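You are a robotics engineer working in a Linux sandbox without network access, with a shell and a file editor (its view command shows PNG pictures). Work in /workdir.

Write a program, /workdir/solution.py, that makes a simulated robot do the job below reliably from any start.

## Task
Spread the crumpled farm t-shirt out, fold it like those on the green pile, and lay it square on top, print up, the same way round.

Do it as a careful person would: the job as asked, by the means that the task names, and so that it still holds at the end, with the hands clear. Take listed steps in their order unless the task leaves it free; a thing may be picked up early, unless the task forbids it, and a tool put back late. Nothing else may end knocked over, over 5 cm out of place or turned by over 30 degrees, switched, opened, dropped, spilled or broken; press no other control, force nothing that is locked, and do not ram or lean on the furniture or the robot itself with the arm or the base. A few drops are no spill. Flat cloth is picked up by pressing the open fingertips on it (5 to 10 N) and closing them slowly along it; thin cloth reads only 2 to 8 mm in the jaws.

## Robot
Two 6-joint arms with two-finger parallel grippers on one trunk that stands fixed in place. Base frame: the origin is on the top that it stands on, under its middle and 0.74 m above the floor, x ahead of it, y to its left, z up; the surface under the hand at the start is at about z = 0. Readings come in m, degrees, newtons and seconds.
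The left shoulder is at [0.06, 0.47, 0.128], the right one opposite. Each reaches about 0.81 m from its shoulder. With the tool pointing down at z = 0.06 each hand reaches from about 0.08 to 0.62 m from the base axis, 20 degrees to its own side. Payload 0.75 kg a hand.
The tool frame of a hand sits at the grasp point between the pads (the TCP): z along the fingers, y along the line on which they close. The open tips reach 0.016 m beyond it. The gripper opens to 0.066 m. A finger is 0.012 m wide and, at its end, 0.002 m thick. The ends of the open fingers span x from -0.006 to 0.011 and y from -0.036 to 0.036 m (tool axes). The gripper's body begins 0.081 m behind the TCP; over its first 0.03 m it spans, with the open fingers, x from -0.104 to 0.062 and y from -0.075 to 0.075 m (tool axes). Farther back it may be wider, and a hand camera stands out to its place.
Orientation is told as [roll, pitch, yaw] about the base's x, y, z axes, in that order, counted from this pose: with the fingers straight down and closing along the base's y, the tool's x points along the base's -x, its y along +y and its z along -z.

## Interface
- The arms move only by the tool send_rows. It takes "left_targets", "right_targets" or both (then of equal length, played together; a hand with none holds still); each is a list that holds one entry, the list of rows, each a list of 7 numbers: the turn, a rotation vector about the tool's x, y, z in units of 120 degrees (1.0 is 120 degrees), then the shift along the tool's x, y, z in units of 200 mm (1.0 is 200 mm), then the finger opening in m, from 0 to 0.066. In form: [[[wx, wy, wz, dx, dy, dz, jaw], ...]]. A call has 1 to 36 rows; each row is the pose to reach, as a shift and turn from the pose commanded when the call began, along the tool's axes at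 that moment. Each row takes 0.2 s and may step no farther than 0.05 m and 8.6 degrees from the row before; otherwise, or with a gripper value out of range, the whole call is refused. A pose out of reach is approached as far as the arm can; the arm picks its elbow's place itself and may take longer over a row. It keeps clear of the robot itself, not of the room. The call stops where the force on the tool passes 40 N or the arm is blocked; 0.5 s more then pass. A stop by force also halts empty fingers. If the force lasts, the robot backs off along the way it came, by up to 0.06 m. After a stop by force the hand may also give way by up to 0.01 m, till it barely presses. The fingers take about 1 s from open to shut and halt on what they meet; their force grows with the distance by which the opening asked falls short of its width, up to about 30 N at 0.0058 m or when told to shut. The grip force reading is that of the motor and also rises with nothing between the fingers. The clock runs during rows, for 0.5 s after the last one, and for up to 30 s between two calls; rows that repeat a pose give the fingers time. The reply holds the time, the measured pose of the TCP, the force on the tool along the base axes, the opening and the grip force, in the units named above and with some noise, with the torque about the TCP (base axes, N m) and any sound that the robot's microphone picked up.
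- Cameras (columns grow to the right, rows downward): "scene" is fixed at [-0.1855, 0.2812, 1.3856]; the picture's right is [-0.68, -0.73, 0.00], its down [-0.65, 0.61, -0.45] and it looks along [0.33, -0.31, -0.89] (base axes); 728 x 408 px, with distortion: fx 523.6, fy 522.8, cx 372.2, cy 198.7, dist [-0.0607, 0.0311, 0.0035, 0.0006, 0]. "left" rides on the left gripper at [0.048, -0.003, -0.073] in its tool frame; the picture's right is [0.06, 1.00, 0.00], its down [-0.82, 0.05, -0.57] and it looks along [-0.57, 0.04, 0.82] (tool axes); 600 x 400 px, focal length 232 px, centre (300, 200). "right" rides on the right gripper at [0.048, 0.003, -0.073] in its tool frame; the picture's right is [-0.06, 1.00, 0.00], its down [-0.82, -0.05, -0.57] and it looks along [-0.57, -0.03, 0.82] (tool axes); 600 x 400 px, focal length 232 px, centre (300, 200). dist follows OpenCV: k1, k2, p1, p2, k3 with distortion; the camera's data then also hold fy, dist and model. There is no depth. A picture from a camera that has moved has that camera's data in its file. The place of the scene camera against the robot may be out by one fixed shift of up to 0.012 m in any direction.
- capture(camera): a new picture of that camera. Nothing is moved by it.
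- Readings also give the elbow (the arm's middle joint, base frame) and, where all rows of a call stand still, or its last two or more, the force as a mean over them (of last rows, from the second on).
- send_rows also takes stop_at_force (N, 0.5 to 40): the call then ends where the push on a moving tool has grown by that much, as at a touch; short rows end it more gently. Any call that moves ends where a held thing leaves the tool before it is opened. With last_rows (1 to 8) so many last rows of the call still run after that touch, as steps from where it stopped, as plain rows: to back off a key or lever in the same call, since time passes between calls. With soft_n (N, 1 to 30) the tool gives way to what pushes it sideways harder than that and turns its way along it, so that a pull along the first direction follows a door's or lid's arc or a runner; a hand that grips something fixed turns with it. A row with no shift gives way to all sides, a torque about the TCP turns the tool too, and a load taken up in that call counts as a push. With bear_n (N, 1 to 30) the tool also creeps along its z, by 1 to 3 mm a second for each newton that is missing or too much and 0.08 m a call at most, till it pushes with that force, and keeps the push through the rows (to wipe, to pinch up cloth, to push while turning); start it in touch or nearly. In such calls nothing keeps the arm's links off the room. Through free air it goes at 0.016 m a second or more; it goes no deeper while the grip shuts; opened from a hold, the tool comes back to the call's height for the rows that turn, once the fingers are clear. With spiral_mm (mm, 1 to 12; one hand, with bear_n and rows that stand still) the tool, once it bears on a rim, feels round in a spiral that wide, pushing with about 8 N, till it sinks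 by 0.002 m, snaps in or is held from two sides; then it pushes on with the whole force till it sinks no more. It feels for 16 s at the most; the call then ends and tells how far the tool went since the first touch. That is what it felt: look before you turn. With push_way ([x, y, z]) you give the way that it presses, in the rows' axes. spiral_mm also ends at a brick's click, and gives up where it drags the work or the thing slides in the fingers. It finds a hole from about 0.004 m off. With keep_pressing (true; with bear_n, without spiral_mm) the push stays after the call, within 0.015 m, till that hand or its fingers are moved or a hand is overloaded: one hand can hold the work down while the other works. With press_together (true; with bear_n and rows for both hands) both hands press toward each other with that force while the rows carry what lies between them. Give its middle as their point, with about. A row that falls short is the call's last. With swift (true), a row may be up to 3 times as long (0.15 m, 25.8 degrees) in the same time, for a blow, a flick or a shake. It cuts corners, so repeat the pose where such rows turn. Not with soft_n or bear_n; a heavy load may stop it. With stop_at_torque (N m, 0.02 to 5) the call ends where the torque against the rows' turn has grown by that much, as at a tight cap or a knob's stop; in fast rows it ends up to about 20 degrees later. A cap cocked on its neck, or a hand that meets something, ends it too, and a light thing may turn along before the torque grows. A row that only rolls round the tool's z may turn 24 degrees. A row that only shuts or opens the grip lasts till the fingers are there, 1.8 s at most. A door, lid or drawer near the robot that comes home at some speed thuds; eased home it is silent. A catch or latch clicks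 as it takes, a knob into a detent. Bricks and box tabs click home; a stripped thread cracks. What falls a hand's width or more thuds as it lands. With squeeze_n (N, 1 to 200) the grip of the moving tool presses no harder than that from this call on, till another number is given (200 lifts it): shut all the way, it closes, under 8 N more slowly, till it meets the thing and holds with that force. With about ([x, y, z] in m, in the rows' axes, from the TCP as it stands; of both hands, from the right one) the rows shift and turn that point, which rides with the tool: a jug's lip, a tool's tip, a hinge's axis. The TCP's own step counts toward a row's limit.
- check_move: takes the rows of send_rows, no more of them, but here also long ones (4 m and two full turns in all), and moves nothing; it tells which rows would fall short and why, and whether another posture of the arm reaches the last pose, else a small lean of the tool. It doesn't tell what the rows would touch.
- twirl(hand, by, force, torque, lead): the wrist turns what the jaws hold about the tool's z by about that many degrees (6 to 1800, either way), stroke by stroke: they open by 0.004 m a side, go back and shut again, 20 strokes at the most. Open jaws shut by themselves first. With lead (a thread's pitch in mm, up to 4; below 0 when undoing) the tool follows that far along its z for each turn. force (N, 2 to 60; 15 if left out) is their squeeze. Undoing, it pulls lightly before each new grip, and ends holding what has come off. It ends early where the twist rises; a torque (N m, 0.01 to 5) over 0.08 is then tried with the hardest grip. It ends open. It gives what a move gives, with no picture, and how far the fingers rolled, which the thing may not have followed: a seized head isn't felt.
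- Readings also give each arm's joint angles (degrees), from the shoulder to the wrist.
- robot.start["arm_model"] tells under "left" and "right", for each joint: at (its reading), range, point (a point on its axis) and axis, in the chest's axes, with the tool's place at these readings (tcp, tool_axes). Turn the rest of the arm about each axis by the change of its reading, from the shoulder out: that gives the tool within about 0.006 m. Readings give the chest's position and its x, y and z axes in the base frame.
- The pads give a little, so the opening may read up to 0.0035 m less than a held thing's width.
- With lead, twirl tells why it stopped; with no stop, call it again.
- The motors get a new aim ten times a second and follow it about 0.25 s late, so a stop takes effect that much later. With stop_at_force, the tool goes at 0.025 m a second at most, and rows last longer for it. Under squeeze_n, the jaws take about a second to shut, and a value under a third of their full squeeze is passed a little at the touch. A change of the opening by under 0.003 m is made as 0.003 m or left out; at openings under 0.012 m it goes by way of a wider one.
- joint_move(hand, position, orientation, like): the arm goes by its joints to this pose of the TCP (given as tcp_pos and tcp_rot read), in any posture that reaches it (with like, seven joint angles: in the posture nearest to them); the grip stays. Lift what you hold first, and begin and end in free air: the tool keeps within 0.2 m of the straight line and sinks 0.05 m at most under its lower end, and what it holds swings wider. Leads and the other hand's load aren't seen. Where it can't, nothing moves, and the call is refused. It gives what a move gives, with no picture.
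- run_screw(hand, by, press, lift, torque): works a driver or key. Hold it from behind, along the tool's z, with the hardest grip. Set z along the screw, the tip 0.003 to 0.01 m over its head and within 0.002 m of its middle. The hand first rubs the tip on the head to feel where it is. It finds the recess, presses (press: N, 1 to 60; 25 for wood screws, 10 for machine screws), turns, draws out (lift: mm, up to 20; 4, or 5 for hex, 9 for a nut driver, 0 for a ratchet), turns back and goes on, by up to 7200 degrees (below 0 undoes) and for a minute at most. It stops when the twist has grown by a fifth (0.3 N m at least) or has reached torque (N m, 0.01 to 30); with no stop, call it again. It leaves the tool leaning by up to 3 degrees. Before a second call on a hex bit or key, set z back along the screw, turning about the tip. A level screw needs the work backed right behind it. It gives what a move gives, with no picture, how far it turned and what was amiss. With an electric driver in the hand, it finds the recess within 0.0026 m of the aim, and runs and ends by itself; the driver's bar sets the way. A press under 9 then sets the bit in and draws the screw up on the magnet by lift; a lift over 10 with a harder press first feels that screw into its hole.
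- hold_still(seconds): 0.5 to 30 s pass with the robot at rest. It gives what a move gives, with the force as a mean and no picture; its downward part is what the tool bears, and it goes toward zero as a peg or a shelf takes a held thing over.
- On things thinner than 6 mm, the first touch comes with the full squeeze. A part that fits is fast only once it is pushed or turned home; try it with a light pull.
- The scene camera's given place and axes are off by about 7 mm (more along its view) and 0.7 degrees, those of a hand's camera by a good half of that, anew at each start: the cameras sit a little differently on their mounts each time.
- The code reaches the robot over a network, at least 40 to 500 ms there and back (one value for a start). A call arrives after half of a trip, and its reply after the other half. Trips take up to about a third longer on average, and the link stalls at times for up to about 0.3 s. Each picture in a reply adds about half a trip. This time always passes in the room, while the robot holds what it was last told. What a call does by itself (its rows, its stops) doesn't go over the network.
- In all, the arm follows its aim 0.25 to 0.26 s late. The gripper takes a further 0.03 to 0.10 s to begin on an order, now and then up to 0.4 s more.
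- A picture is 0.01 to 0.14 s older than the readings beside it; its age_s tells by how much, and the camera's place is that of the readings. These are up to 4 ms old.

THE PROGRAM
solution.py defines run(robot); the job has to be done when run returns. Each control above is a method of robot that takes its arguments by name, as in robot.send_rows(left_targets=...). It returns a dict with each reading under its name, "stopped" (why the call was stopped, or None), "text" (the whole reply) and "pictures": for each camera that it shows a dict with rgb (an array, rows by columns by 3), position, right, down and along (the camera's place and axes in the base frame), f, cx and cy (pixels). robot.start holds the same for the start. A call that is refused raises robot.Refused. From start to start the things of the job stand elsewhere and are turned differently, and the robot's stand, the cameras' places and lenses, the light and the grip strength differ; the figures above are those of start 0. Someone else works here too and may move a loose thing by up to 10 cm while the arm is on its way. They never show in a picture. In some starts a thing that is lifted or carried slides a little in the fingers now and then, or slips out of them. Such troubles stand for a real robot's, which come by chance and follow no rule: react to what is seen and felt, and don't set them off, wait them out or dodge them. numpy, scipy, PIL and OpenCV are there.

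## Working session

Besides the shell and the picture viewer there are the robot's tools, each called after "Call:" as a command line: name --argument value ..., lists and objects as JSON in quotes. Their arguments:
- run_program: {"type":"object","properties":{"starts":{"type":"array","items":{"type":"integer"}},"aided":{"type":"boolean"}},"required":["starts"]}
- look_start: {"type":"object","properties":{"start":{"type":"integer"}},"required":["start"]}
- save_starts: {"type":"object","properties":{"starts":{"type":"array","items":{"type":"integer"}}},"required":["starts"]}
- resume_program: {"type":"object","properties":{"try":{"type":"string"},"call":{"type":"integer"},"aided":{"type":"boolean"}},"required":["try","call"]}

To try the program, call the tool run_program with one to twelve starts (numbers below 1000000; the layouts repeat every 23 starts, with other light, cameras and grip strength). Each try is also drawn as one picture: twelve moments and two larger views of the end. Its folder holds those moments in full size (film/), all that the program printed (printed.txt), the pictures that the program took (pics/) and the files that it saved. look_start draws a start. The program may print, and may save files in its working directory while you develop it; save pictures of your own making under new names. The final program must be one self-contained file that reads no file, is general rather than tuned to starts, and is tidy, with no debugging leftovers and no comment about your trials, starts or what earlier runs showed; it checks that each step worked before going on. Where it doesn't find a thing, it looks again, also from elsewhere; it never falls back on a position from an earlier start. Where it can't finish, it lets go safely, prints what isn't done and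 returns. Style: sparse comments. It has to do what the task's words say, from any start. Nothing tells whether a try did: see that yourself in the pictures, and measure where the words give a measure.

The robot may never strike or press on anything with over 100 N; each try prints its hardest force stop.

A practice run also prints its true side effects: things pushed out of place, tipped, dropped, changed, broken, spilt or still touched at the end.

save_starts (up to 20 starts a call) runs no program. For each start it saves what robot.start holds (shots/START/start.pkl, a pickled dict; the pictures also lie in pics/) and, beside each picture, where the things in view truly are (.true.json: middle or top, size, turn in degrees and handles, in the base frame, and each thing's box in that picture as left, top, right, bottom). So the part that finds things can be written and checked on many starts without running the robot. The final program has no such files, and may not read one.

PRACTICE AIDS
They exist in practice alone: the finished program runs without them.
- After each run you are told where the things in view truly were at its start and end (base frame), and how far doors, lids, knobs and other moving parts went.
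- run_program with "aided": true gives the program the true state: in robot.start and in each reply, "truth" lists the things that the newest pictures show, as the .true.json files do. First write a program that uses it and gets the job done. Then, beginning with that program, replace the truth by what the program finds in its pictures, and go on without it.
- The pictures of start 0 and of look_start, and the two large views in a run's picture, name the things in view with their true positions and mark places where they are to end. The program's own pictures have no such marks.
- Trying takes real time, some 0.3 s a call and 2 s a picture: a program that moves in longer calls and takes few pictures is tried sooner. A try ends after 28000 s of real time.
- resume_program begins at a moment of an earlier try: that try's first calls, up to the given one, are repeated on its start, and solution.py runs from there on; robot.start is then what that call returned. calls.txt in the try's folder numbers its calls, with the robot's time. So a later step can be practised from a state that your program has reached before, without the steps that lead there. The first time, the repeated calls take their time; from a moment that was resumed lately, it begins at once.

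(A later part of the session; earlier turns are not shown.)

```bash
cd /workdir; for s in 0 2 3 4 5 6 9 10 13 15 17 23; do echo "== $s"; awk '/ t=/{match($0,/t=[0-9.]+/); t=substr($0,RSTART+2,RLENGTH-2)} /^state|   FLAT|^err|^STRIP|^ATTEMPT|^trouble/{print t, $0}' runs/021_start$s/log.txt | cut -c1-110; done
```

```text
== 0
 state 0.12 192 0.0 None 0 0
 state 0.59 211 0.89 [ True False  True  True] 0 0
 err [0.058 0.027 0.011 0.041] False
90.9 trouble the fingers did not catch the cloth
 state 0.6 210 0.9 [ True False  True  True] 0 1
 err [0.031 0.028 0.014 0.051] False
 state 0.6 214 0.93 [ True False  True  True] 0 0
 err [0.005 0.045 0.006 0.008] False
 state 0.63 212 0.95 [ True  True  True  True] 0 0
 err [0.022 0.004 0.02  0.016] True
 state 0.92 180 0.95 [ True  True False  True] 157 0
    FLAT 0.415 [[0.349, -0.197], [0.346, 0.216]]
 state 0.61 218 0.91 [ True False  True  True] 0 0
 err [0.04  0.011 0.004 0.03 ] False
 state 0.66 180 0.93 [ True  True  True  True] 0 0
 err [0.011 0.018 0.036 0.029] True
 state 0.89 183 0.94 [ True  True  True  True] 0 0
    FLAT 0.399 [[0.32, -0.234], [0.334, 0.209]]
 state 0.65 210 0.96 [ True  True  True  True] 0 0
 err [0.019 0.009 0.007 0.009] True
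 state 0.92 177 0.95 [ True  True  True  True] 0 0
    FLAT 0.407 [[0.331, -0.232], [0.331, 0.224]]
 STRIP [0.308 0.137] -0.3 [0.41  0.156]
 ATTEMPT 1 615.0 ['it sticks out over the pile']
 state 0.57 205 0.91 [ True  True  True False] 0 0
== 2
 state 0.08 200 0.0 None 0 0
 state 0.64 213 0.9 [ True False  True  True] 0 0
 err [0.014 0.079 0.016 0.024] False
 state 0.63 172 0.94 [ True  True  True  True] 0 0
 err [0.014 0.016 0.014 0.03 ] True
 state 0.91 182 0.93 [ True  True  True False] 0 0
    FLAT 0.418 [[0.31, -0.238], [0.348, 0.202]]
 STRIP [0.31  0.121] -0.8 [0.421 0.16 ]
 ATTEMPT 1 278.3 []
 state 0.31 143 0.62 [False False False False] 0 0
 state 0.54 151 0.96 [ True  True False  True] 0 0
 err [0.018 0.015 0.069 0.008] True
 state 0.8 180 0.87 [False  True False  True] 194 0
    FLAT 0.393 [[0.355, -0.197], [0.347, 0.176]]
 state 0.65 220 0.95 [ True False  True  True] 0 0
 err [0.021 0.064 0.015 0.025] False
 state 0.64 209 0.95 [ True  True  True  True] 0 0
 err [0.012 0.004 0.003 0.025] True
 state 0.96 180 0.96 [ True  True  True  True] 0 0
    FLAT 0.426 [[0.327, -0.237], [0.328, 0.226]]
 STRIP [0.311 0.12 ] 0.1 [0.419 0.16 ]
 ATTEMPT 2 700.2 ['it sticks out over the pile', 'it is not smooth on the pile']
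== 3
 state 0.13 205 0.0 None 0 0
 state 0.51 208 0.89 [ True False  True  True] 0 0
 err [0.019 0.032 0.015 0.034] False
 state 0.62 178 0.94 [ True  True  True  True] 0 0
 err [0.011 0.003 0.008 0.021] True
 state 0.87 175 0.93 [ True  True False  True] 0 0
    FLAT 0.396 [[0.367, -0.173], [0.327, 0.241]]
 state 0.66 187 0.92 [ True  True  True  True] 0 0
 err [0.013 0.011 0.013 0.045] True
 state 0.91 179 0.94 [ True  True False  True] 0 0
    FLAT 0.409 [[0.349, -0.2], [0.337, 0.23]]
 STRIP [0.278 0.144] 5.4 [0.407 0.156]
 ATTEMPT 1 381.5 ['something sticks out of it']
 state 0.22 138 0.51 [ True False  True False] 0 0
 state 0.64 146 0.9 [False  True  True  True] 0 0
 err [0.078 0.027 0.014 0.039] False
 state 0.6 207 0.92 [ True  True  True  True] 0 0
 err [0.033 0.022 0.026 0.01 ] True
 state 0.87 180 0.94 [ True  True False  True] 0 0
    FLAT 0.419 [[0.347, -0.196], [0.353, 0.191]]
 state 0.67 189 0.85 [ True  True  True  True] 0 0
== 4
 state 0.11 186 0.0 None 0 0
 state 0.7 217 0.94 [ True False  True  True] 0 0
 err [0.003 0.1   0.016 0.035] False
 state 0.63 205 0.94 [ True  True  True  True] 0 0
 err [0.016 0.009 0.02  0.023] True
 state 0.97 179 0.97 [ True  True  True  True] 0 0
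    FLAT 0.431 [[0.326, -0.241], [0.328, 0.242]]
 STRIP [0.302 0.142] -0.7 [0.427 0.164]
 ATTEMPT 1 273.2 ['it is not smooth', 'it sticks out over the pile', 'it is not smooth on the pile']
 state 0.36 206 0.66 [ True  True  True  True] 0 0
 state 0.66 151 0.95 [ True  True  True  True] 198 0
 err [0.019 0.011 0.021 0.017] True
 state 0.94 180 0.94 [ True  True  True False] 0 0
    FLAT 0.424 [[0.314, -0.234], [0.351, 0.201]]
 STRIP [0.304 0.138] 1.6 [0.41  0.171]
 ATTEMPT 2 585.3 ['it sticks out over the pile', 'it is not smooth on the pile']
== 5
 state 0.11 197 0.0 None 0 0
 state 0.63 215 0.91 [ True False  True  True] 0 0
 err [0.013 0.055 0.011 0.015] False
 state 0.62 208 0.94 [ True  True  True  True] 0 0
 err [0.013 0.007 0.013 0.016] True
 state 0.91 180 0.94 [ True  True  True False] 0 0
    FLAT 0.417 [[0.345, -0.198], [0.35, 0.199]]
 state 0.93 180 0.94 [ True  True  True False] 0 1
    FLAT 0.425 [[0.344, -0.205], [0.356, 0.198]]
 STRIP [0.312 0.125] 1.8 [0.417 0.164]
 ATTEMPT 1 388.5 []
 state 0.36 182 0.6 [False False False False] 0 0
 state 0.69 142 0.91 [False  True  True  True] 0 0
 err [0.092 0.036 0.024 0.012] False
 state 0.62 199 0.92 [ True  True  True  True] 0 0
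 err [0.011 0.021 0.025 0.02 ] True
 state 0.91 178 0.93 [ True  True  True  True] 0 0
    FLAT 0.41 [[0.346, -0.201], [0.329, 0.239]]
 state 0.93 181 0.94 [ True  True False  True] 0 1
== 6
 state 0.11 171 0.0 None 0 0
 state 0.55 225 0.9 [ True False  True  True] 0 0
 err [0.014 0.03  0.016 0.058] False
 state 0.58 213 0.88 [ True  True  True  True] 0 0
 err [0.025 0.006 0.036 0.041] True
 state 0.94 179 0.96 [ True  True  True  True] 0 0
    FLAT 0.42 [[0.316, -0.237], [0.324, 0.237]]
 STRIP [0.29  0.128] -1.9 [0.411 0.162]
 ATTEMPT 1 291.1 ['it sticks out over the pile']
 state 0.35 184 0.69 [ True  True  True False] 0 0
 state 0.37 198 0.67 [ True  True False  True] 2 0
 state 0.47 200 0.83 [ True  True  True  True] 0 0
 err [0.046 0.052 0.017 0.043] False
 state 0.55 217 0.89 [ True  True  True False] 12 0
 err [0.022 0.035 0.014 0.017] False
 state 0.63 219 0.93 [ True False  True  True] 0 0
 err [0.016 0.047 0.014 0.027] False
 state 0.64 212 0.94 [ True  True  True  True] 0 0
 err [0.011 0.007 0.006 0.013] True
 state 0.95 180 0.97 [ True  True  True  True] 0 0
== 9
 state 0.15 247 0.0 None 0 0
 state 0.45 212 0.9 [ True False  True  True] 0 0
 err [0.017 0.032 0.013 0.019] False
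 state 0.59 159 0.92 [ True  True  True  True] 0 0
 err [0.023 0.009 0.033 0.01 ] True
 state 0.91 179 0.93 [ True  True  True False] 0 0
    FLAT 0.406 [[0.321, -0.236], [0.349, 0.207]]
 STRIP [0.275 0.131] -2.8 [0.409 0.164]
 ATTEMPT 1 320.1 []
 state 0.42 144 0.84 [ True False  True False] 20 0
 err [0.018 0.016 0.035 0.075] False
 state 0.65 139 0.96 [False  True  True  True] 0 0
 err [0.064 0.022 0.015 0.011] False
 state 0.62 154 0.93 [ True  True  True  True] 0 0
 err [0.011 0.013 0.023 0.048] True
 state 0.91 177 0.93 [ True  True False  True] 0 0
    FLAT 0.407 [[0.351, -0.202], [0.332, 0.238]]
 state 0.93 180 0.95 [ True  True  True False] 0 1
    FLAT 0.424 [[0.338, -0.215], [0.278, 0.187]]
 STRIP [0.283 0.146] -2.0 [0.413 0.161]
 ATTEMPT 2 717.1 []
== 10
 state 0.11 175 0.0 None 0 0
 state 0.4 157 0.77 [False  True False  True] 0 0
 state 0.68 141 0.95 [False  True  True  True] 181 0
 err [0.08  0.018 0.006 0.017] False
 state 0.32 208 0.63 [False False False False] 0 0
 state 0.66 216 0.95 [ True False  True  True] 0 0
 err [0.02  0.07  0.004 0.006] False
 state 0.63 212 0.94 [ True  True  True  True] 0 0
 err [0.02  0.012 0.019 0.008] True
 state 0.93 176 0.94 [ True  True  True  True] 0 0
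    FLAT 0.42 [[0.329, -0.231], [0.341, 0.212]]
 STRIP [0.292 0.153] -2.6 [0.405 0.172]
 ATTEMPT 1 449.2 ["it is not of the pile's size", 'it sticks out over the pile']
 state 0.44 156 0.87 [ True False  True False] 0 0
 err [0.04  0.023 0.047 0.084] False
 state 0.44 208 0.79 [False False False False] 0 0
 state 0.43 186 0.83 [ True  True  True  True] 0 0
== 13
 state 0.16 213 0.0 None 0 0
 state 0.67 217 0.91 [ True False  True  True] 0 0
 err [0.013 0.095 0.015 0.08 ] False
 state 0.7 215 0.95 [ True False  True  True] 194 0
 err [0.005 0.08  0.021 0.002] True
 state 0.63 218 0.93 [ True False  True  True] 0 0
 err [0.009 0.043 0.009 0.021] True
 state 0.65 214 0.94 [ True  True  True  True] 0 0
 err [0.006 0.009 0.023 0.008] True
 state 0.96 177 0.96 [ True  True  True  True] 0 0
    FLAT 0.428 [[0.317, -0.242], [0.332, 0.248]]
 STRIP [0.296 0.134] -8.8 [0.411 0.16 ]
 ATTEMPT 1 462.4 ['it is not smooth on the pile']
 state 0.63 202 0.9 [ True  True  True False] 0 0
 err [0.024 0.011 0.014 0.121] True
 state 0.83 177 0.89 [ True  True False  True] 195 0
    FLAT 0.39 [[0.321, -0.165], [0.337, 0.223]]
 state 0.49 200 0.9 [ True False  True  True] 0 0
== 15
 state 0.11 162 0.0 None 0 0
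 state 0.63 221 0.94 [ True False  True  True] 0 0
 err [0.017 0.066 0.018 0.009] False
 state 0.62 209 0.93 [ True  True  True  True] 0 0
 err [0.014 0.007 0.025 0.019] True
 state 0.93 179 0.94 [ True  True False  True] 0 0
    FLAT 0.419 [[0.336, -0.199], [0.331, 0.238]]
 state 0.91 177 0.93 [ True  True False  True] 0 0
    FLAT 0.415 [[0.346, -0.193], [0.334, 0.191]]
 STRIP [0.325 0.146] -1.2 [0.413 0.172]
 ATTEMPT 1 299.0 ['it is not smooth']
 state 0.4 199 0.73 [ True  True False  True] 0 0
 state 0.61 140 0.95 [ True False  True  True] 0 0
 err [0.014 0.051 0.007 0.002] True
 state 0.66 179 0.94 [ True  True  True  True] 0 0
 err [0.014 0.007 0.042 0.025] True
 state 0.96 179 0.96 [ True  True  True  True] 0 0
    FLAT 0.428 [[0.328, -0.238], [0.32, 0.233]]
 STRIP [0.313 0.133] 0.3 [0.417 0.17 ]
 ATTEMPT 2 621.3 ['it sticks out over the pile']
== 17
 state 0.15 130 0.0 None 0 0
 state 0.62 215 0.93 [ True False  True  True] 0 0
 err [0.017 0.062 0.017 0.038] False
 state 0.65 173 0.92 [ True  True  True  True] 0 0
 err [0.005 0.003 0.037 0.025] True
 state 0.89 177 0.93 [ True  True False  True] 0 0
    FLAT 0.417 [[0.352, -0.183], [0.353, 0.2]]
 state 0.89 178 0.93 [ True  True  True False] 0 1
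    FLAT 0.418 [[0.341, -0.185], [0.354, 0.196]]
 STRIP [0.292 0.14 ] 2.4 [0.414 0.176]
434.0 ATTEMPT 1 434.0 ["stopped in row 6 (right hand): the arm was blocked (arm near the robot's body); the co
480.7 trouble stopped in row 2 (left hand): the force on the tool passed its limit at 47 N (the readings are f
 state 0.36 166 0.77 [False False False False] 0 0
 state 0.33 140 0.75 [False False False False] 0 0
 state 0.42 153 0.79 [False False False False] 0 0
== 23
 state 0.03 233 0.0 None 0 0
 state 0.59 219 0.92 [ True False  True  True] 0 0
 err [0.006 0.045 0.01  0.028] False
 state 0.6 203 0.84 [False False  True  True] 0 0
 err [0.014 0.017 0.015 0.034] False
 state 0.63 213 0.94 [ True  True  True  True] 0 0
 err [0.018 0.018 0.021 0.024] True
 state 0.91 176 0.94 [ True  True  True False] 0 0
    FLAT 0.42 [[0.353, -0.19], [0.357, 0.191]]
 state 0.91 180 0.94 [ True  True False  True] 0 1
    FLAT 0.416 [[0.353, -0.192], [0.353, 0.197]]
 STRIP [0.305 0.133] -5.8 [0.409 0.168]
 ATTEMPT 1 437.6 ["it is not of the pile's size", 'it sticks out over the pile', 'it is not smooth on the pile
 state 0.35 209 0.68 [ True False  True False] 0 0
 state 0.68 146 0.91 [False  True  True  True] 0 0
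 err [0.104 0.023 0.051 0.016] False
 state 0.62 199 0.94 [ True  True  True  True] 0 0
 err [0.007 0.022 0.023 0.026] True
 state 0.93 177 0.95 [ True  True False  True] 0 0
```

```bash
cd /workdir; ls runs/021_start9/film; python -c "
import cv2
for s in (9,):
    im=cv2.imread(f'runs/021_start{s}/film.png'); print(im.shape)
"
```

```text
00_0s.png
01_53s.png
02_124s.png
03_206s.png
04_308s.png
05_375s.png
06_484s.png
07_574s.png
08_642s.png
09_696s.png
10_705s.png
11_717s.png
(1000, 1280, 3)
```

View /workdir/runs/021_start9/film.png

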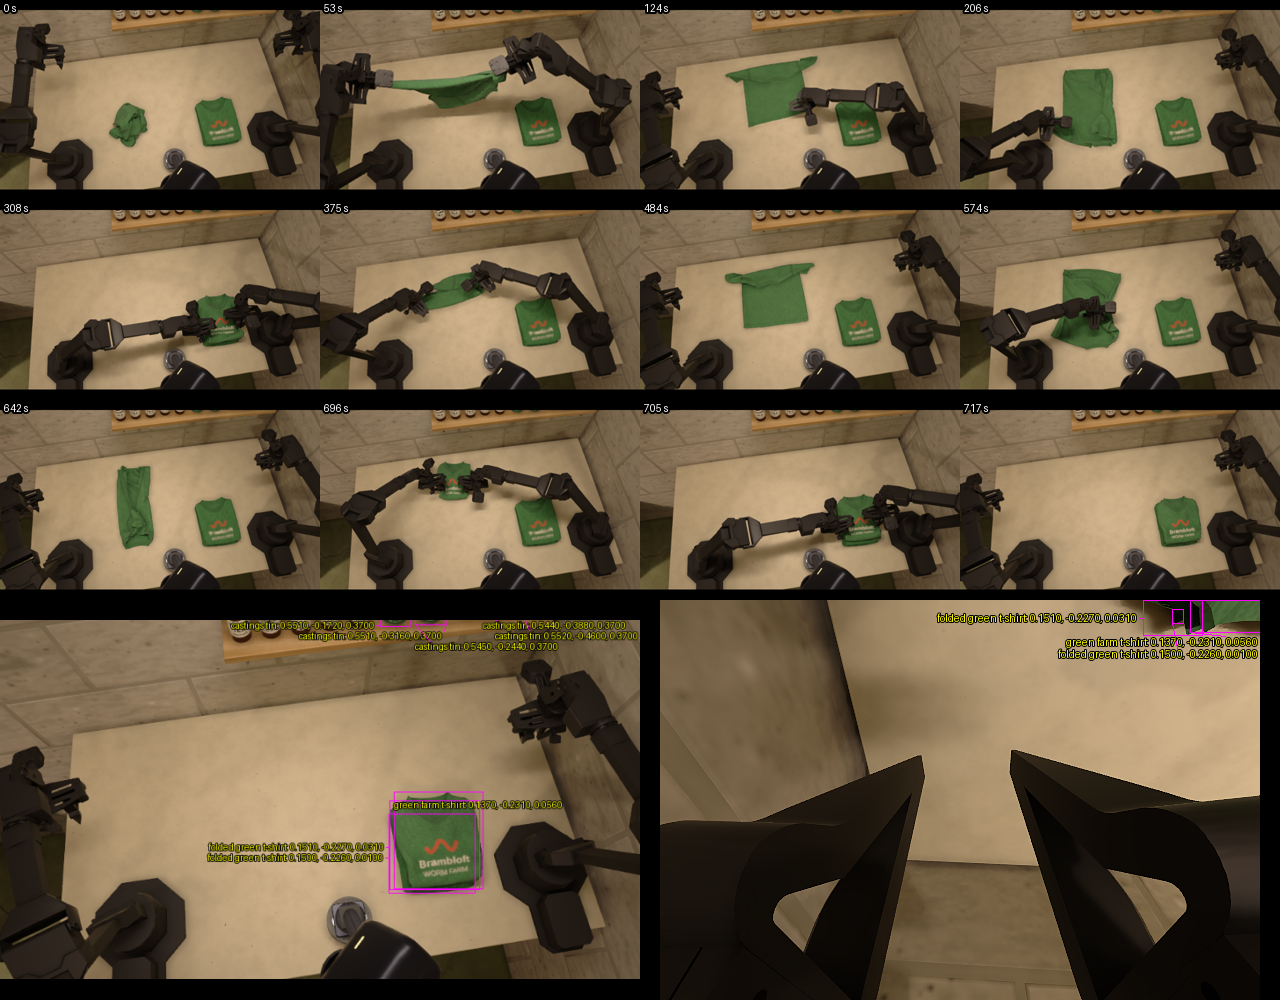

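```bash
cd /workdir; for s in 0 2 3 4 5 6 9 10 13 15 17 23; do echo "== $s"; grep -E '   sleeve|too wide|PROFILE|STRIP|   rest' runs/021_start$s/log.txt | sed -e 's/\[.*\] [-0-9.]* \( *[0-9n]\)/ \1/' | tr -s ' ' | tr '\n' '|' | sed -e 's/PROFILE fold_//g' -e 's/STRIP\([^|]*\)|/STRIP\1\n/g'; done
```

```text
== 0
 sleeve 1 0.331 0.224| too wide -0.009| sleeve 1 59 138 109 82 69 70 70| hem 1 74 79 90 90 89 87 83| sleeve -1 0.334 0.234| too wide nan| sleeve -1 88 126 74 72 71 72 69| hem -1 57 69 71 71 69 71 68|STRIP [0.308 0.137] -0.3 [0.41 0.156]
== 2
 sleeve 1 0.334 0.195| too wide 0.02| sleeve 1 79 137 104 84 84 85 75| hem 1 59 78 86 88 87 84 75| sleeve -1 0.313 0.237| too wide -0.004| sleeve -1 127 106 79 75 76 77 76| hem -1 57 69 78 78 78 80 76|STRIP [0.31 0.121] -0.8 [0.421 0.16 ]
 sleeve 1 0.33 0.224| too wide 0.001| sleeve 1 75 141 105 77 82 82 82| hem 1 82 91 87 86 90 89 85| sleeve -1 0.328 0.238| too wide -0.008| sleeve -1 78 139 92 67 71 75 77| hem -1 68 69 72 71 73 76 77|STRIP [0.311 0.12 ] 0.1 [0.419 0.16 ]
== 3
 sleeve 1 0.333 0.228| too wide 0.002| sleeve 1 76 143 114 83 82 81 77| hem 1 82 90 96 94 93 86 78| sleeve -1 0.335 0.192| too wide -0.013| sleeve -1 69 164 130 93 63 61 57| hem -1 63 64 72 70 66 62 57|STRIP [0.278 0.144] 5.4 [0.407 0.156]
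== 4
 sleeve 1 0.327 0.242| too wide -0.004| sleeve 1 83 126 92 71 77 78 76| hem 1 65 76 83 84 84 82 79| sleeve -1 0.318 0.236| too wide 0.0| sleeve -1 122 123 82 83 83 83 82| hem -1 79 81 81 83 83 85 83|STRIP [0.302 0.142] -0.7 [0.427 0.164]
 sleeve 1 0.334 0.194| too wide 0.034| sleeve 1 66 145 104 72 77 84 87| hem 1 100 96 79 84 86 88 85| sleeve -1 0.317 0.232| too wide 0.006| sleeve -1 98 95 89 86 83 83 81| hem -1 78 92 90 87 85 84 80| rest2 -1 [ 0.182 -0.111] [0.211 0.086]|STRIP [0.304 0.138] 1.6 [0.41 0.171]
== 5
 sleeve 1 0.334 0.193| too wide 0.036| sleeve 1 66 141 103 78 80 85 90| hem 1 96 100 99 97 95 93 89| sleeve -1 0.334 0.201| too wide 0.006| sleeve -1 72 141 94 63 67 70 71| hem -1 62 59 66 70 71 72 71|STRIP [0.312 0.125] 1.8 [0.417 0.164]
== 6
 sleeve 1 0.326 0.237| too wide -0.002| sleeve 1 89 115 90 81 78 81 77| hem 1 74 99 102 100 97 94 93| sleeve -1 0.311 0.227| too wide -0.012| sleeve -1 92 138 77 65 65 66 64| hem -1 82 64 67 67 65 67 64| rest2 1 [0.178 0.106] [0.206 0.081]|STRIP [0.29 0.128] -1.9 [0.411 0.162]
== 9
 sleeve 1 0.334 0.2| too wide 0.022| sleeve 1 72 126 84 67 76 83 84| hem 1 92 97 89 88 93 94 95| sleeve -1 0.306 0.22| too wide -0.005| sleeve -1 106 142 85 73 71 71 69| hem -1 67 69 75 73 71 71 69|STRIP [0.275 0.131] -2.8 [0.409 0.164]
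 sleeve 1 0.277 0.187| too wide 0.019| sleeve 1 56 143 102 64 62 66 77| hem 1 104 102 85 80 80 79 76| sleeve -1 0.325 0.205| too wide -0.004| sleeve -1 111 129 83 78 78 80 74| hem -1 58 70 76 78 80 81 75|STRIP [0.283 0.146] -2.0 [0.413 0.161]
== 10
 sleeve 1 0.335 0.209| too wide 0.031| sleeve 1 69 130 91 67 76 83 84| hem 1 73 76 88 92 95 97 94| sleeve -1 0.306 0.217| too wide 0.006| sleeve -1 108 130 84 79 79 83 82| hem -1 59 73 75 78 79 82 82|STRIP [0.292 0.153] -2.6 [0.405 0.172]
== 13
 sleeve 1 0.333 0.248| too wide 0.005| sleeve 1 100 122 99 83 85 85 81| hem 1 70 90 94 95 91 89 81| sleeve -1 0.311 0.236| too wide -0.008| sleeve -1 64 147 78 55 63 69 73| hem -1 75 57 64 67 70 72 74| rest2 1 [0.203 0.104] [0.205 0.08 ]|STRIP [0.296 0.134] -8.8 [0.411 0.16 ]
== 15
 sleeve 1 0.334 0.191| too wide 0.015| sleeve 1 65 151 119 93 68 65 67| hem 1 83 103 101 95 90 85 77| sleeve -1 0.335 0.186| too wide -0.0| sleeve -1 113 119 82 81 78 73 86| hem -1 62 75 80 82 79 74 88|STRIP [0.325 0.146] -1.2 [0.413 0.172]
 sleeve 1 0.321 0.233| too wide -0.004| sleeve 1 100 101 79 70 74 75 74| hem 1 76 91 91 88 86 85 80| sleeve -1 0.318 0.233| too wide 0.003| sleeve -1 128 122 86 85 83 84 82| hem -1 73 84 85 86 83 84 82|STRIP [0.313 0.133] 0.3 [0.417 0.17 ]
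== 17
 sleeve 1 0.333 0.189| too wide -0.006| sleeve 1 86 148 127 107 76 68 72| hem 1 72 97 103 104 102 101 100| sleeve -1 0.334 0.18| too wide 0.007| sleeve -1 83 147 107 73 69 74 72| hem -1 77 82 72 74 73 74 72|STRIP [0.292 0.14 ] 2.4 [0.414 0.176]
== 23
 sleeve 1 0.334 0.191| too wide 0.031| sleeve 1 64 138 97 70 76 84 83| hem 1 96 96 93 95 92 91 85| sleeve -1 0.332 0.183| too wide 0.004| sleeve -1 106 125 81 77 78 75 77| hem -1 67 67 74 77 79 79 77|STRIP [0.305 0.133] -5.8 [0.409 0.168]
```

```bash
cd /workdir; grep -A12 'SEEN \[ 0.006 -0.001' runs/021_start17/log.txt | cut -c1-330; echo; grep -B7 -A1 'limit at 47' runs/021_start17/log.txt | cut -c1-300; echo;  grep -B14 -A3 'PINCHSTOP' runs/021_start5/log.txt | cut -c1-260
```

```text
   SEEN [ 0.006 -0.001  7.   ] 0.77 corr [-0.011 -0.017 -5.2  ]
#192 send_rows t=419.3 wall=2816 stop=stopped in row 6 (right hand): the arm was blocked (arm near the robot's body); the commanded pose is now the measured one [] | l p=[0.0849, -0.1306, 0.0824] r=[-38.2, 6.7, -0.7] F=[-0.8, 6.0, -0.1] w=0.0365 g=0.1 | r p=[0.0787, -0.342, 0.0753] r=[16.3, -28.5, 177.7] F=[-0.6, -2.3, -0.8] w=0
TROUBLE l.along, "right": -0.02 * goal.across},
    ~~~~~~~~~~~~~^^^^^^^^^^^^^^^^^^^^^^^^^^^^^^^^^^^^^^^^^^^^^^^^^^^^^^^^^^^^^^^^^^^^^^^^^^^^^^^^^^^^^^^^^^^^^^^^
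                  {"left": 0.018})
                  ^^^^^^^^^^^^^^^^
  File "solution.py", line 796, in let_go
    arms.go(*legs, exact=True)
    ~~~~~~~^^^^^^^^^^^^^^^^^^^
  File "solution.py", line 175, in go
    self._send({h: rows[h][part] for h in hands}, options)
    ~~~~~~~~~~^^^^^^^^^^^^^^^^^^^^^^^^^^^^^^^^^^^^^^^^^^^^
  File "solution.py", line 235, in _send

   sight right [ 0.011 -0.001] [-0.002  0.   ] 0.99 763.0
#211 send_rows t=471.0 wall=3067 stop=None [] | r p=[0.3688, -0.0058, 0.0228] r=[0.3, 0.0, 133.8] F=[1.0, 1.4, 1.4] w=0.0461 g=0.2 ['stops so far: 1']
#212 send_rows t=476.4 wall=3109 stop=None ['bear_n', 'squeeze_n', 'push_way'] | r p=[0.3694, -0.0043, 0.0162] r=[-0.4, 0.0, 134.0] F=[1.2, 3.2, 7.3] w=0.005 g=22.4 ['stops so far: 1']
   grip left [0.363, 0.417, 0.018, 47.158, 0.0, 0.0, 0.0] 0.085
#213 send_rows t=478.5 wall=3123 stop=None [] | l p=[0.3711, 0.4091, 0.0422] r=[-0.9, 1.6, 47.0] F=[1.1, 0.8, 2.4] w=0.0461 g=0.0 ['stops so far: 1']
#214 pic left t=None ([[0.345, 0.364, 0.007], [0.286, 0.372, 0.013], [0.407, 0.187, 0.001], [0.297, 0.132, 0.01]], [0.367, 0.034, 0.01], 0.38, 0.056)
   sight left [ 0.01  -0.005] [0.006 0.012] 0.94 1081.0
#215 send_rows t=480.7 wall=3139 stop=stopped in row 2 (left hand): the force on the tool passed its limit at 47 N (the readings are from after the stop); the commanded pose is now the measured one [] | l p=[0.3785, 0.4204, 0.0164] r=[-1.0, 1.6, 47.6] F=[-2.1, 0.8, 6.7] w=0.0451 g=0.6 ['stops so far
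trouble stopped in row 2 (left hand): the force on the tool passed its limit at 47 N (the readings are from after the stop); the commanded pose is now the measured one
#216 send_rows t=482.2 wall=3148 stop=None [] | l p=[0.375, 0.4201, 0.0261] r=[-0.3, 2.3, 47.5] F=[-0.3, -0.2, -2.7] w=0.0403 g=0.1 | r p=[0.367, -0.008, 0.0199] r=[1.0, 0.4, 134.0] F=[-0.4, -1.1, -2.4] w=0.0398 g=0.0 ['stops so far: 2, the hardest at 47 N']

#175 pic left t=None ([[0.485, 0.177, 0.015], [0.486, 0.104, 0.012], [0.457, 0.154, 0.032], [0.412, 0.129, 0.008]], [0.543, 0.135, 0.002], 0.27, 0.042)
   sight left [-0.008  0.003] [-0.008 -0.004] 0.94 1168.0
#176 send_rows t=353.2 wall=2106 stop=None [] | l p=[0.3678, 0.1933, 0.0418] r=[-15.8, -0.3, 6.8] F=[1.1, -0.2, 1.7] w=0.0485 g=0.0 
#177 send_rows t=356.9 wall=2150 stop=None ['bear_n', 'squeeze_n', 'push_way'] | l p=[0.3705, 0.1648, 0.0213] r=[-30.5, 0.7, 6.1] F=[-0.6, 1.3, 8.1] w=0.0049 g=5.8 
#178 send_rows t=358.4 wall=2166 stop=None ['squeeze_n'] | l p=[0.3708, 0.1645, 0.0214] r=[-30.6, 0.7, 6.3] F=[-0.2, 0.9, 7.1] w=0.004 g=15.2 
#179 send_rows t=359.4 wall=2178 stop=None ['squeeze_n'] | l p=[0.3707, 0.1644, 0.0214] r=[-30.6, 0.7, 6.3] F=[-1.6, 1.4, 8.6] w=0.0036 g=24.8 
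   MISSED 0.0036
#180 send_rows t=361.3 wall=2200 stop=None [] | l p=[0.3686, 0.1772, 0.0307] r=[-31.8, -1.0, 6.1] F=[2.8, -5.8, 12.1] w=0.0465 g=0.0 
#181 send_rows t=362.3 wall=2213 stop=None [] | l p=[0.3621, 0.2011, 0.0444] r=[-22.0, -0.9, 7.1] F=[0.4, -0.3, -3.4] w=0.0488 g=0.0 
#182 send_rows t=364.1 wall=2225 stop=None [] | l p=[0.3603, 0.2015, 0.0653] r=[-15.4, 0.4, 6.6] F=[-1.8, 3.2, -0.9] w=0.0488 g=0.1 
#183 pic left t=None ([[0.48, 0.183, 0.014], [0.485, 0.109, 0.011], [0.457, 0.16, 0.032], [0.409, 0.132, 0.007]], [0.541, 0.143, 0.002], 0.28, 0.04)
   sight left [-0.016 -0.001] [0.002 0.018] 0.87 1510.0
#184 send_rows t=365.4 wall=2238 stop=None [] | l p=[0.3653, 0.2037, 0.0346] r=[-15.9, -0.3, 6.3] F=[0.9, -0.6, 1.3] w=0.0488 g=0.1 
#185 send_rows t=367.7 wall=2264 stop=stopped in row 9 (left hand): the force on the tool passed its limit at 40 N (the readings are from after the stop); the commanded pose is now the measured one ['bear_n', 'squeeze_n', 'push_way'] | l p=[0.3668, 0.2032, 0.0
   PINCHSTOP 0.0117
#186 send_rows t=369.3 wall=2286 stop=None ['squeeze_n'] | l p=[0.366, 0.2039, 0.0227] r=[-18.0, -0.1, 6.1] F=[1.3, -2.0, 0.3] w=0.0047 g=24.7 ['stops so far: 1, the hardest at 40 N']
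   HELD 0.117 {'left': 0, 'right': -1} [0.0047, 0.006]
#187 pic scene t=None ([[0.48, 0.185, 0.015], [0.483, 0.112, 0.013], [0.453, 0.165, 0.031], [0.409, 0.133, 0.005]], [0.537, 0.147, 0.002], 0.27, 0.037)
```

```bash
cd /workdir; python - <<'E'
import cv2,glob,numpy as np
cols=[]
for s,ns in ((5,(3,4,5,6)),(15,(3,4,5,6)),(17,(3,4,5,6)),(23,(4,5,6,7)),(4,(2,3,4,5))):
    col=[]
    for n in ns:
        f=glob.glob(f'runs/021_start{s}/s{n:03d}_*.jpg')[0]
        im=cv2.imread(f)[60:660,130:770].copy(); cv2.putText(im,f'{s} {f[-12:-4]}',(5,25),0,0.9,(0,0,200),2)
        col.append(cv2.resize(im,None,fx=0.6,fy=0.6,interpolation=cv2.INTER_AREA))
    cols.append(np.vstack(col))
cv2.imwrite('v/a.jpg',np.hstack(cols))
E
```

```text
(no output)
```

View /workdir/v/a.jpg

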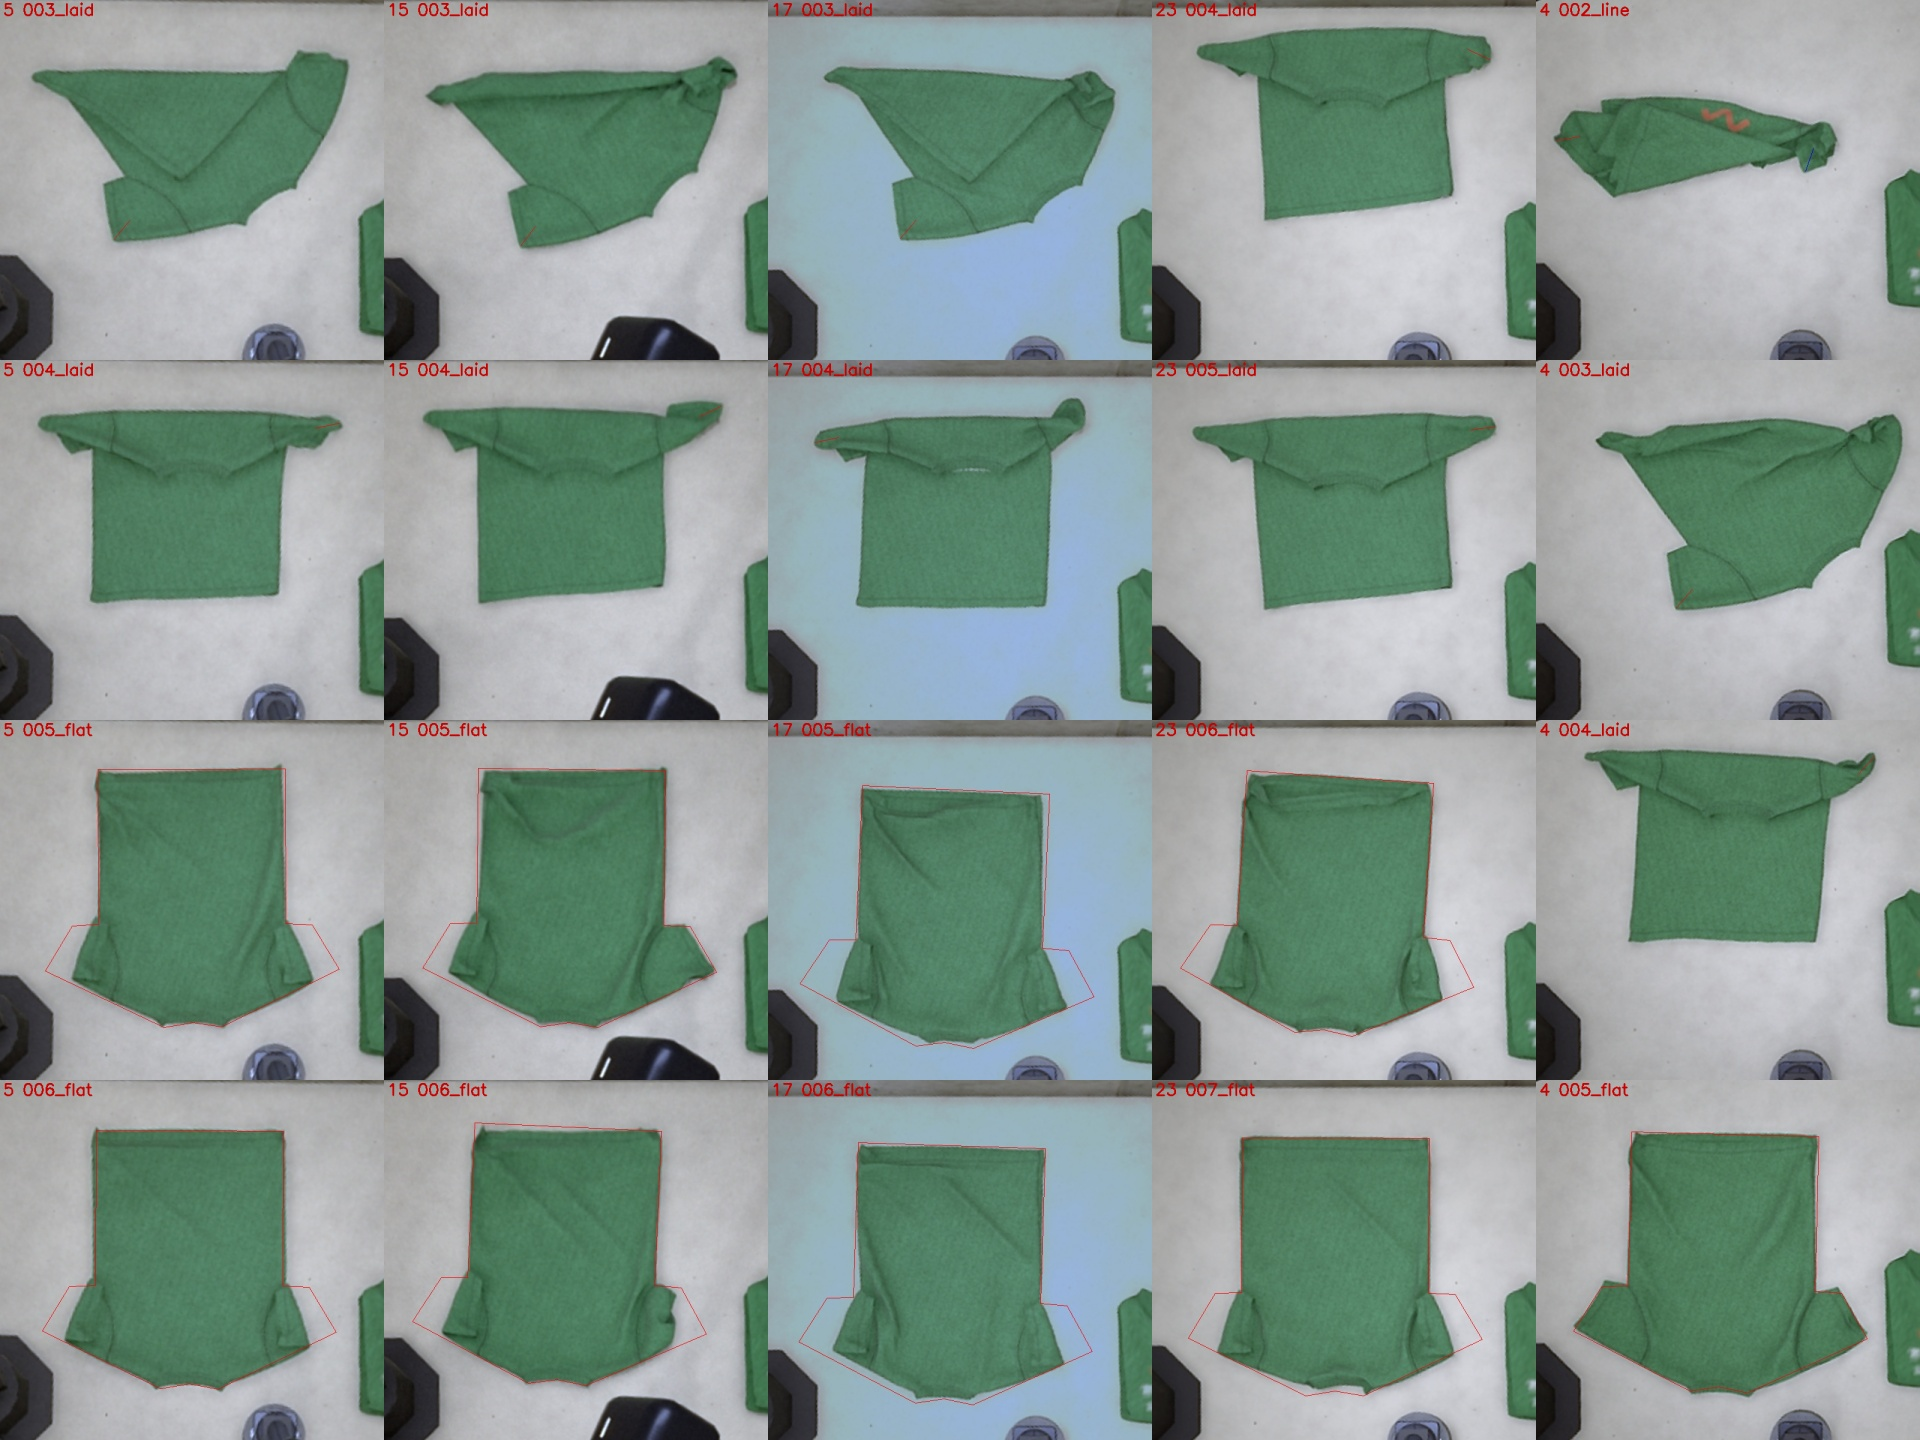

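```bash
cd /workdir; python - <<'E'
import cv2,glob,numpy as np
cols=[]
for s,n0 in ((17,7),(10,12),(23,8),(6,6),(5,7),(2,6)):
    col=[]
    for n in (n0,n0+1,n0+2,n0+4):
        f=glob.glob(f'runs/021_start{s}/s{n:03d}_*.jpg')[0]
        im=cv2.imread(f)[100:640,190:640].copy(); cv2.putText(im,f'{s} {f[-12:-4]}',(5,25),0,0.9,(0,0,200),2)
        col.append(cv2.resize(im,None,fx=0.66,fy=0.66,interpolation=cv2.INTER_AREA))
    cols.append(np.vstack(col))
cv2.imwrite('v/a.jpg',np.hstack(cols))
E
```

```text
(no output)
```

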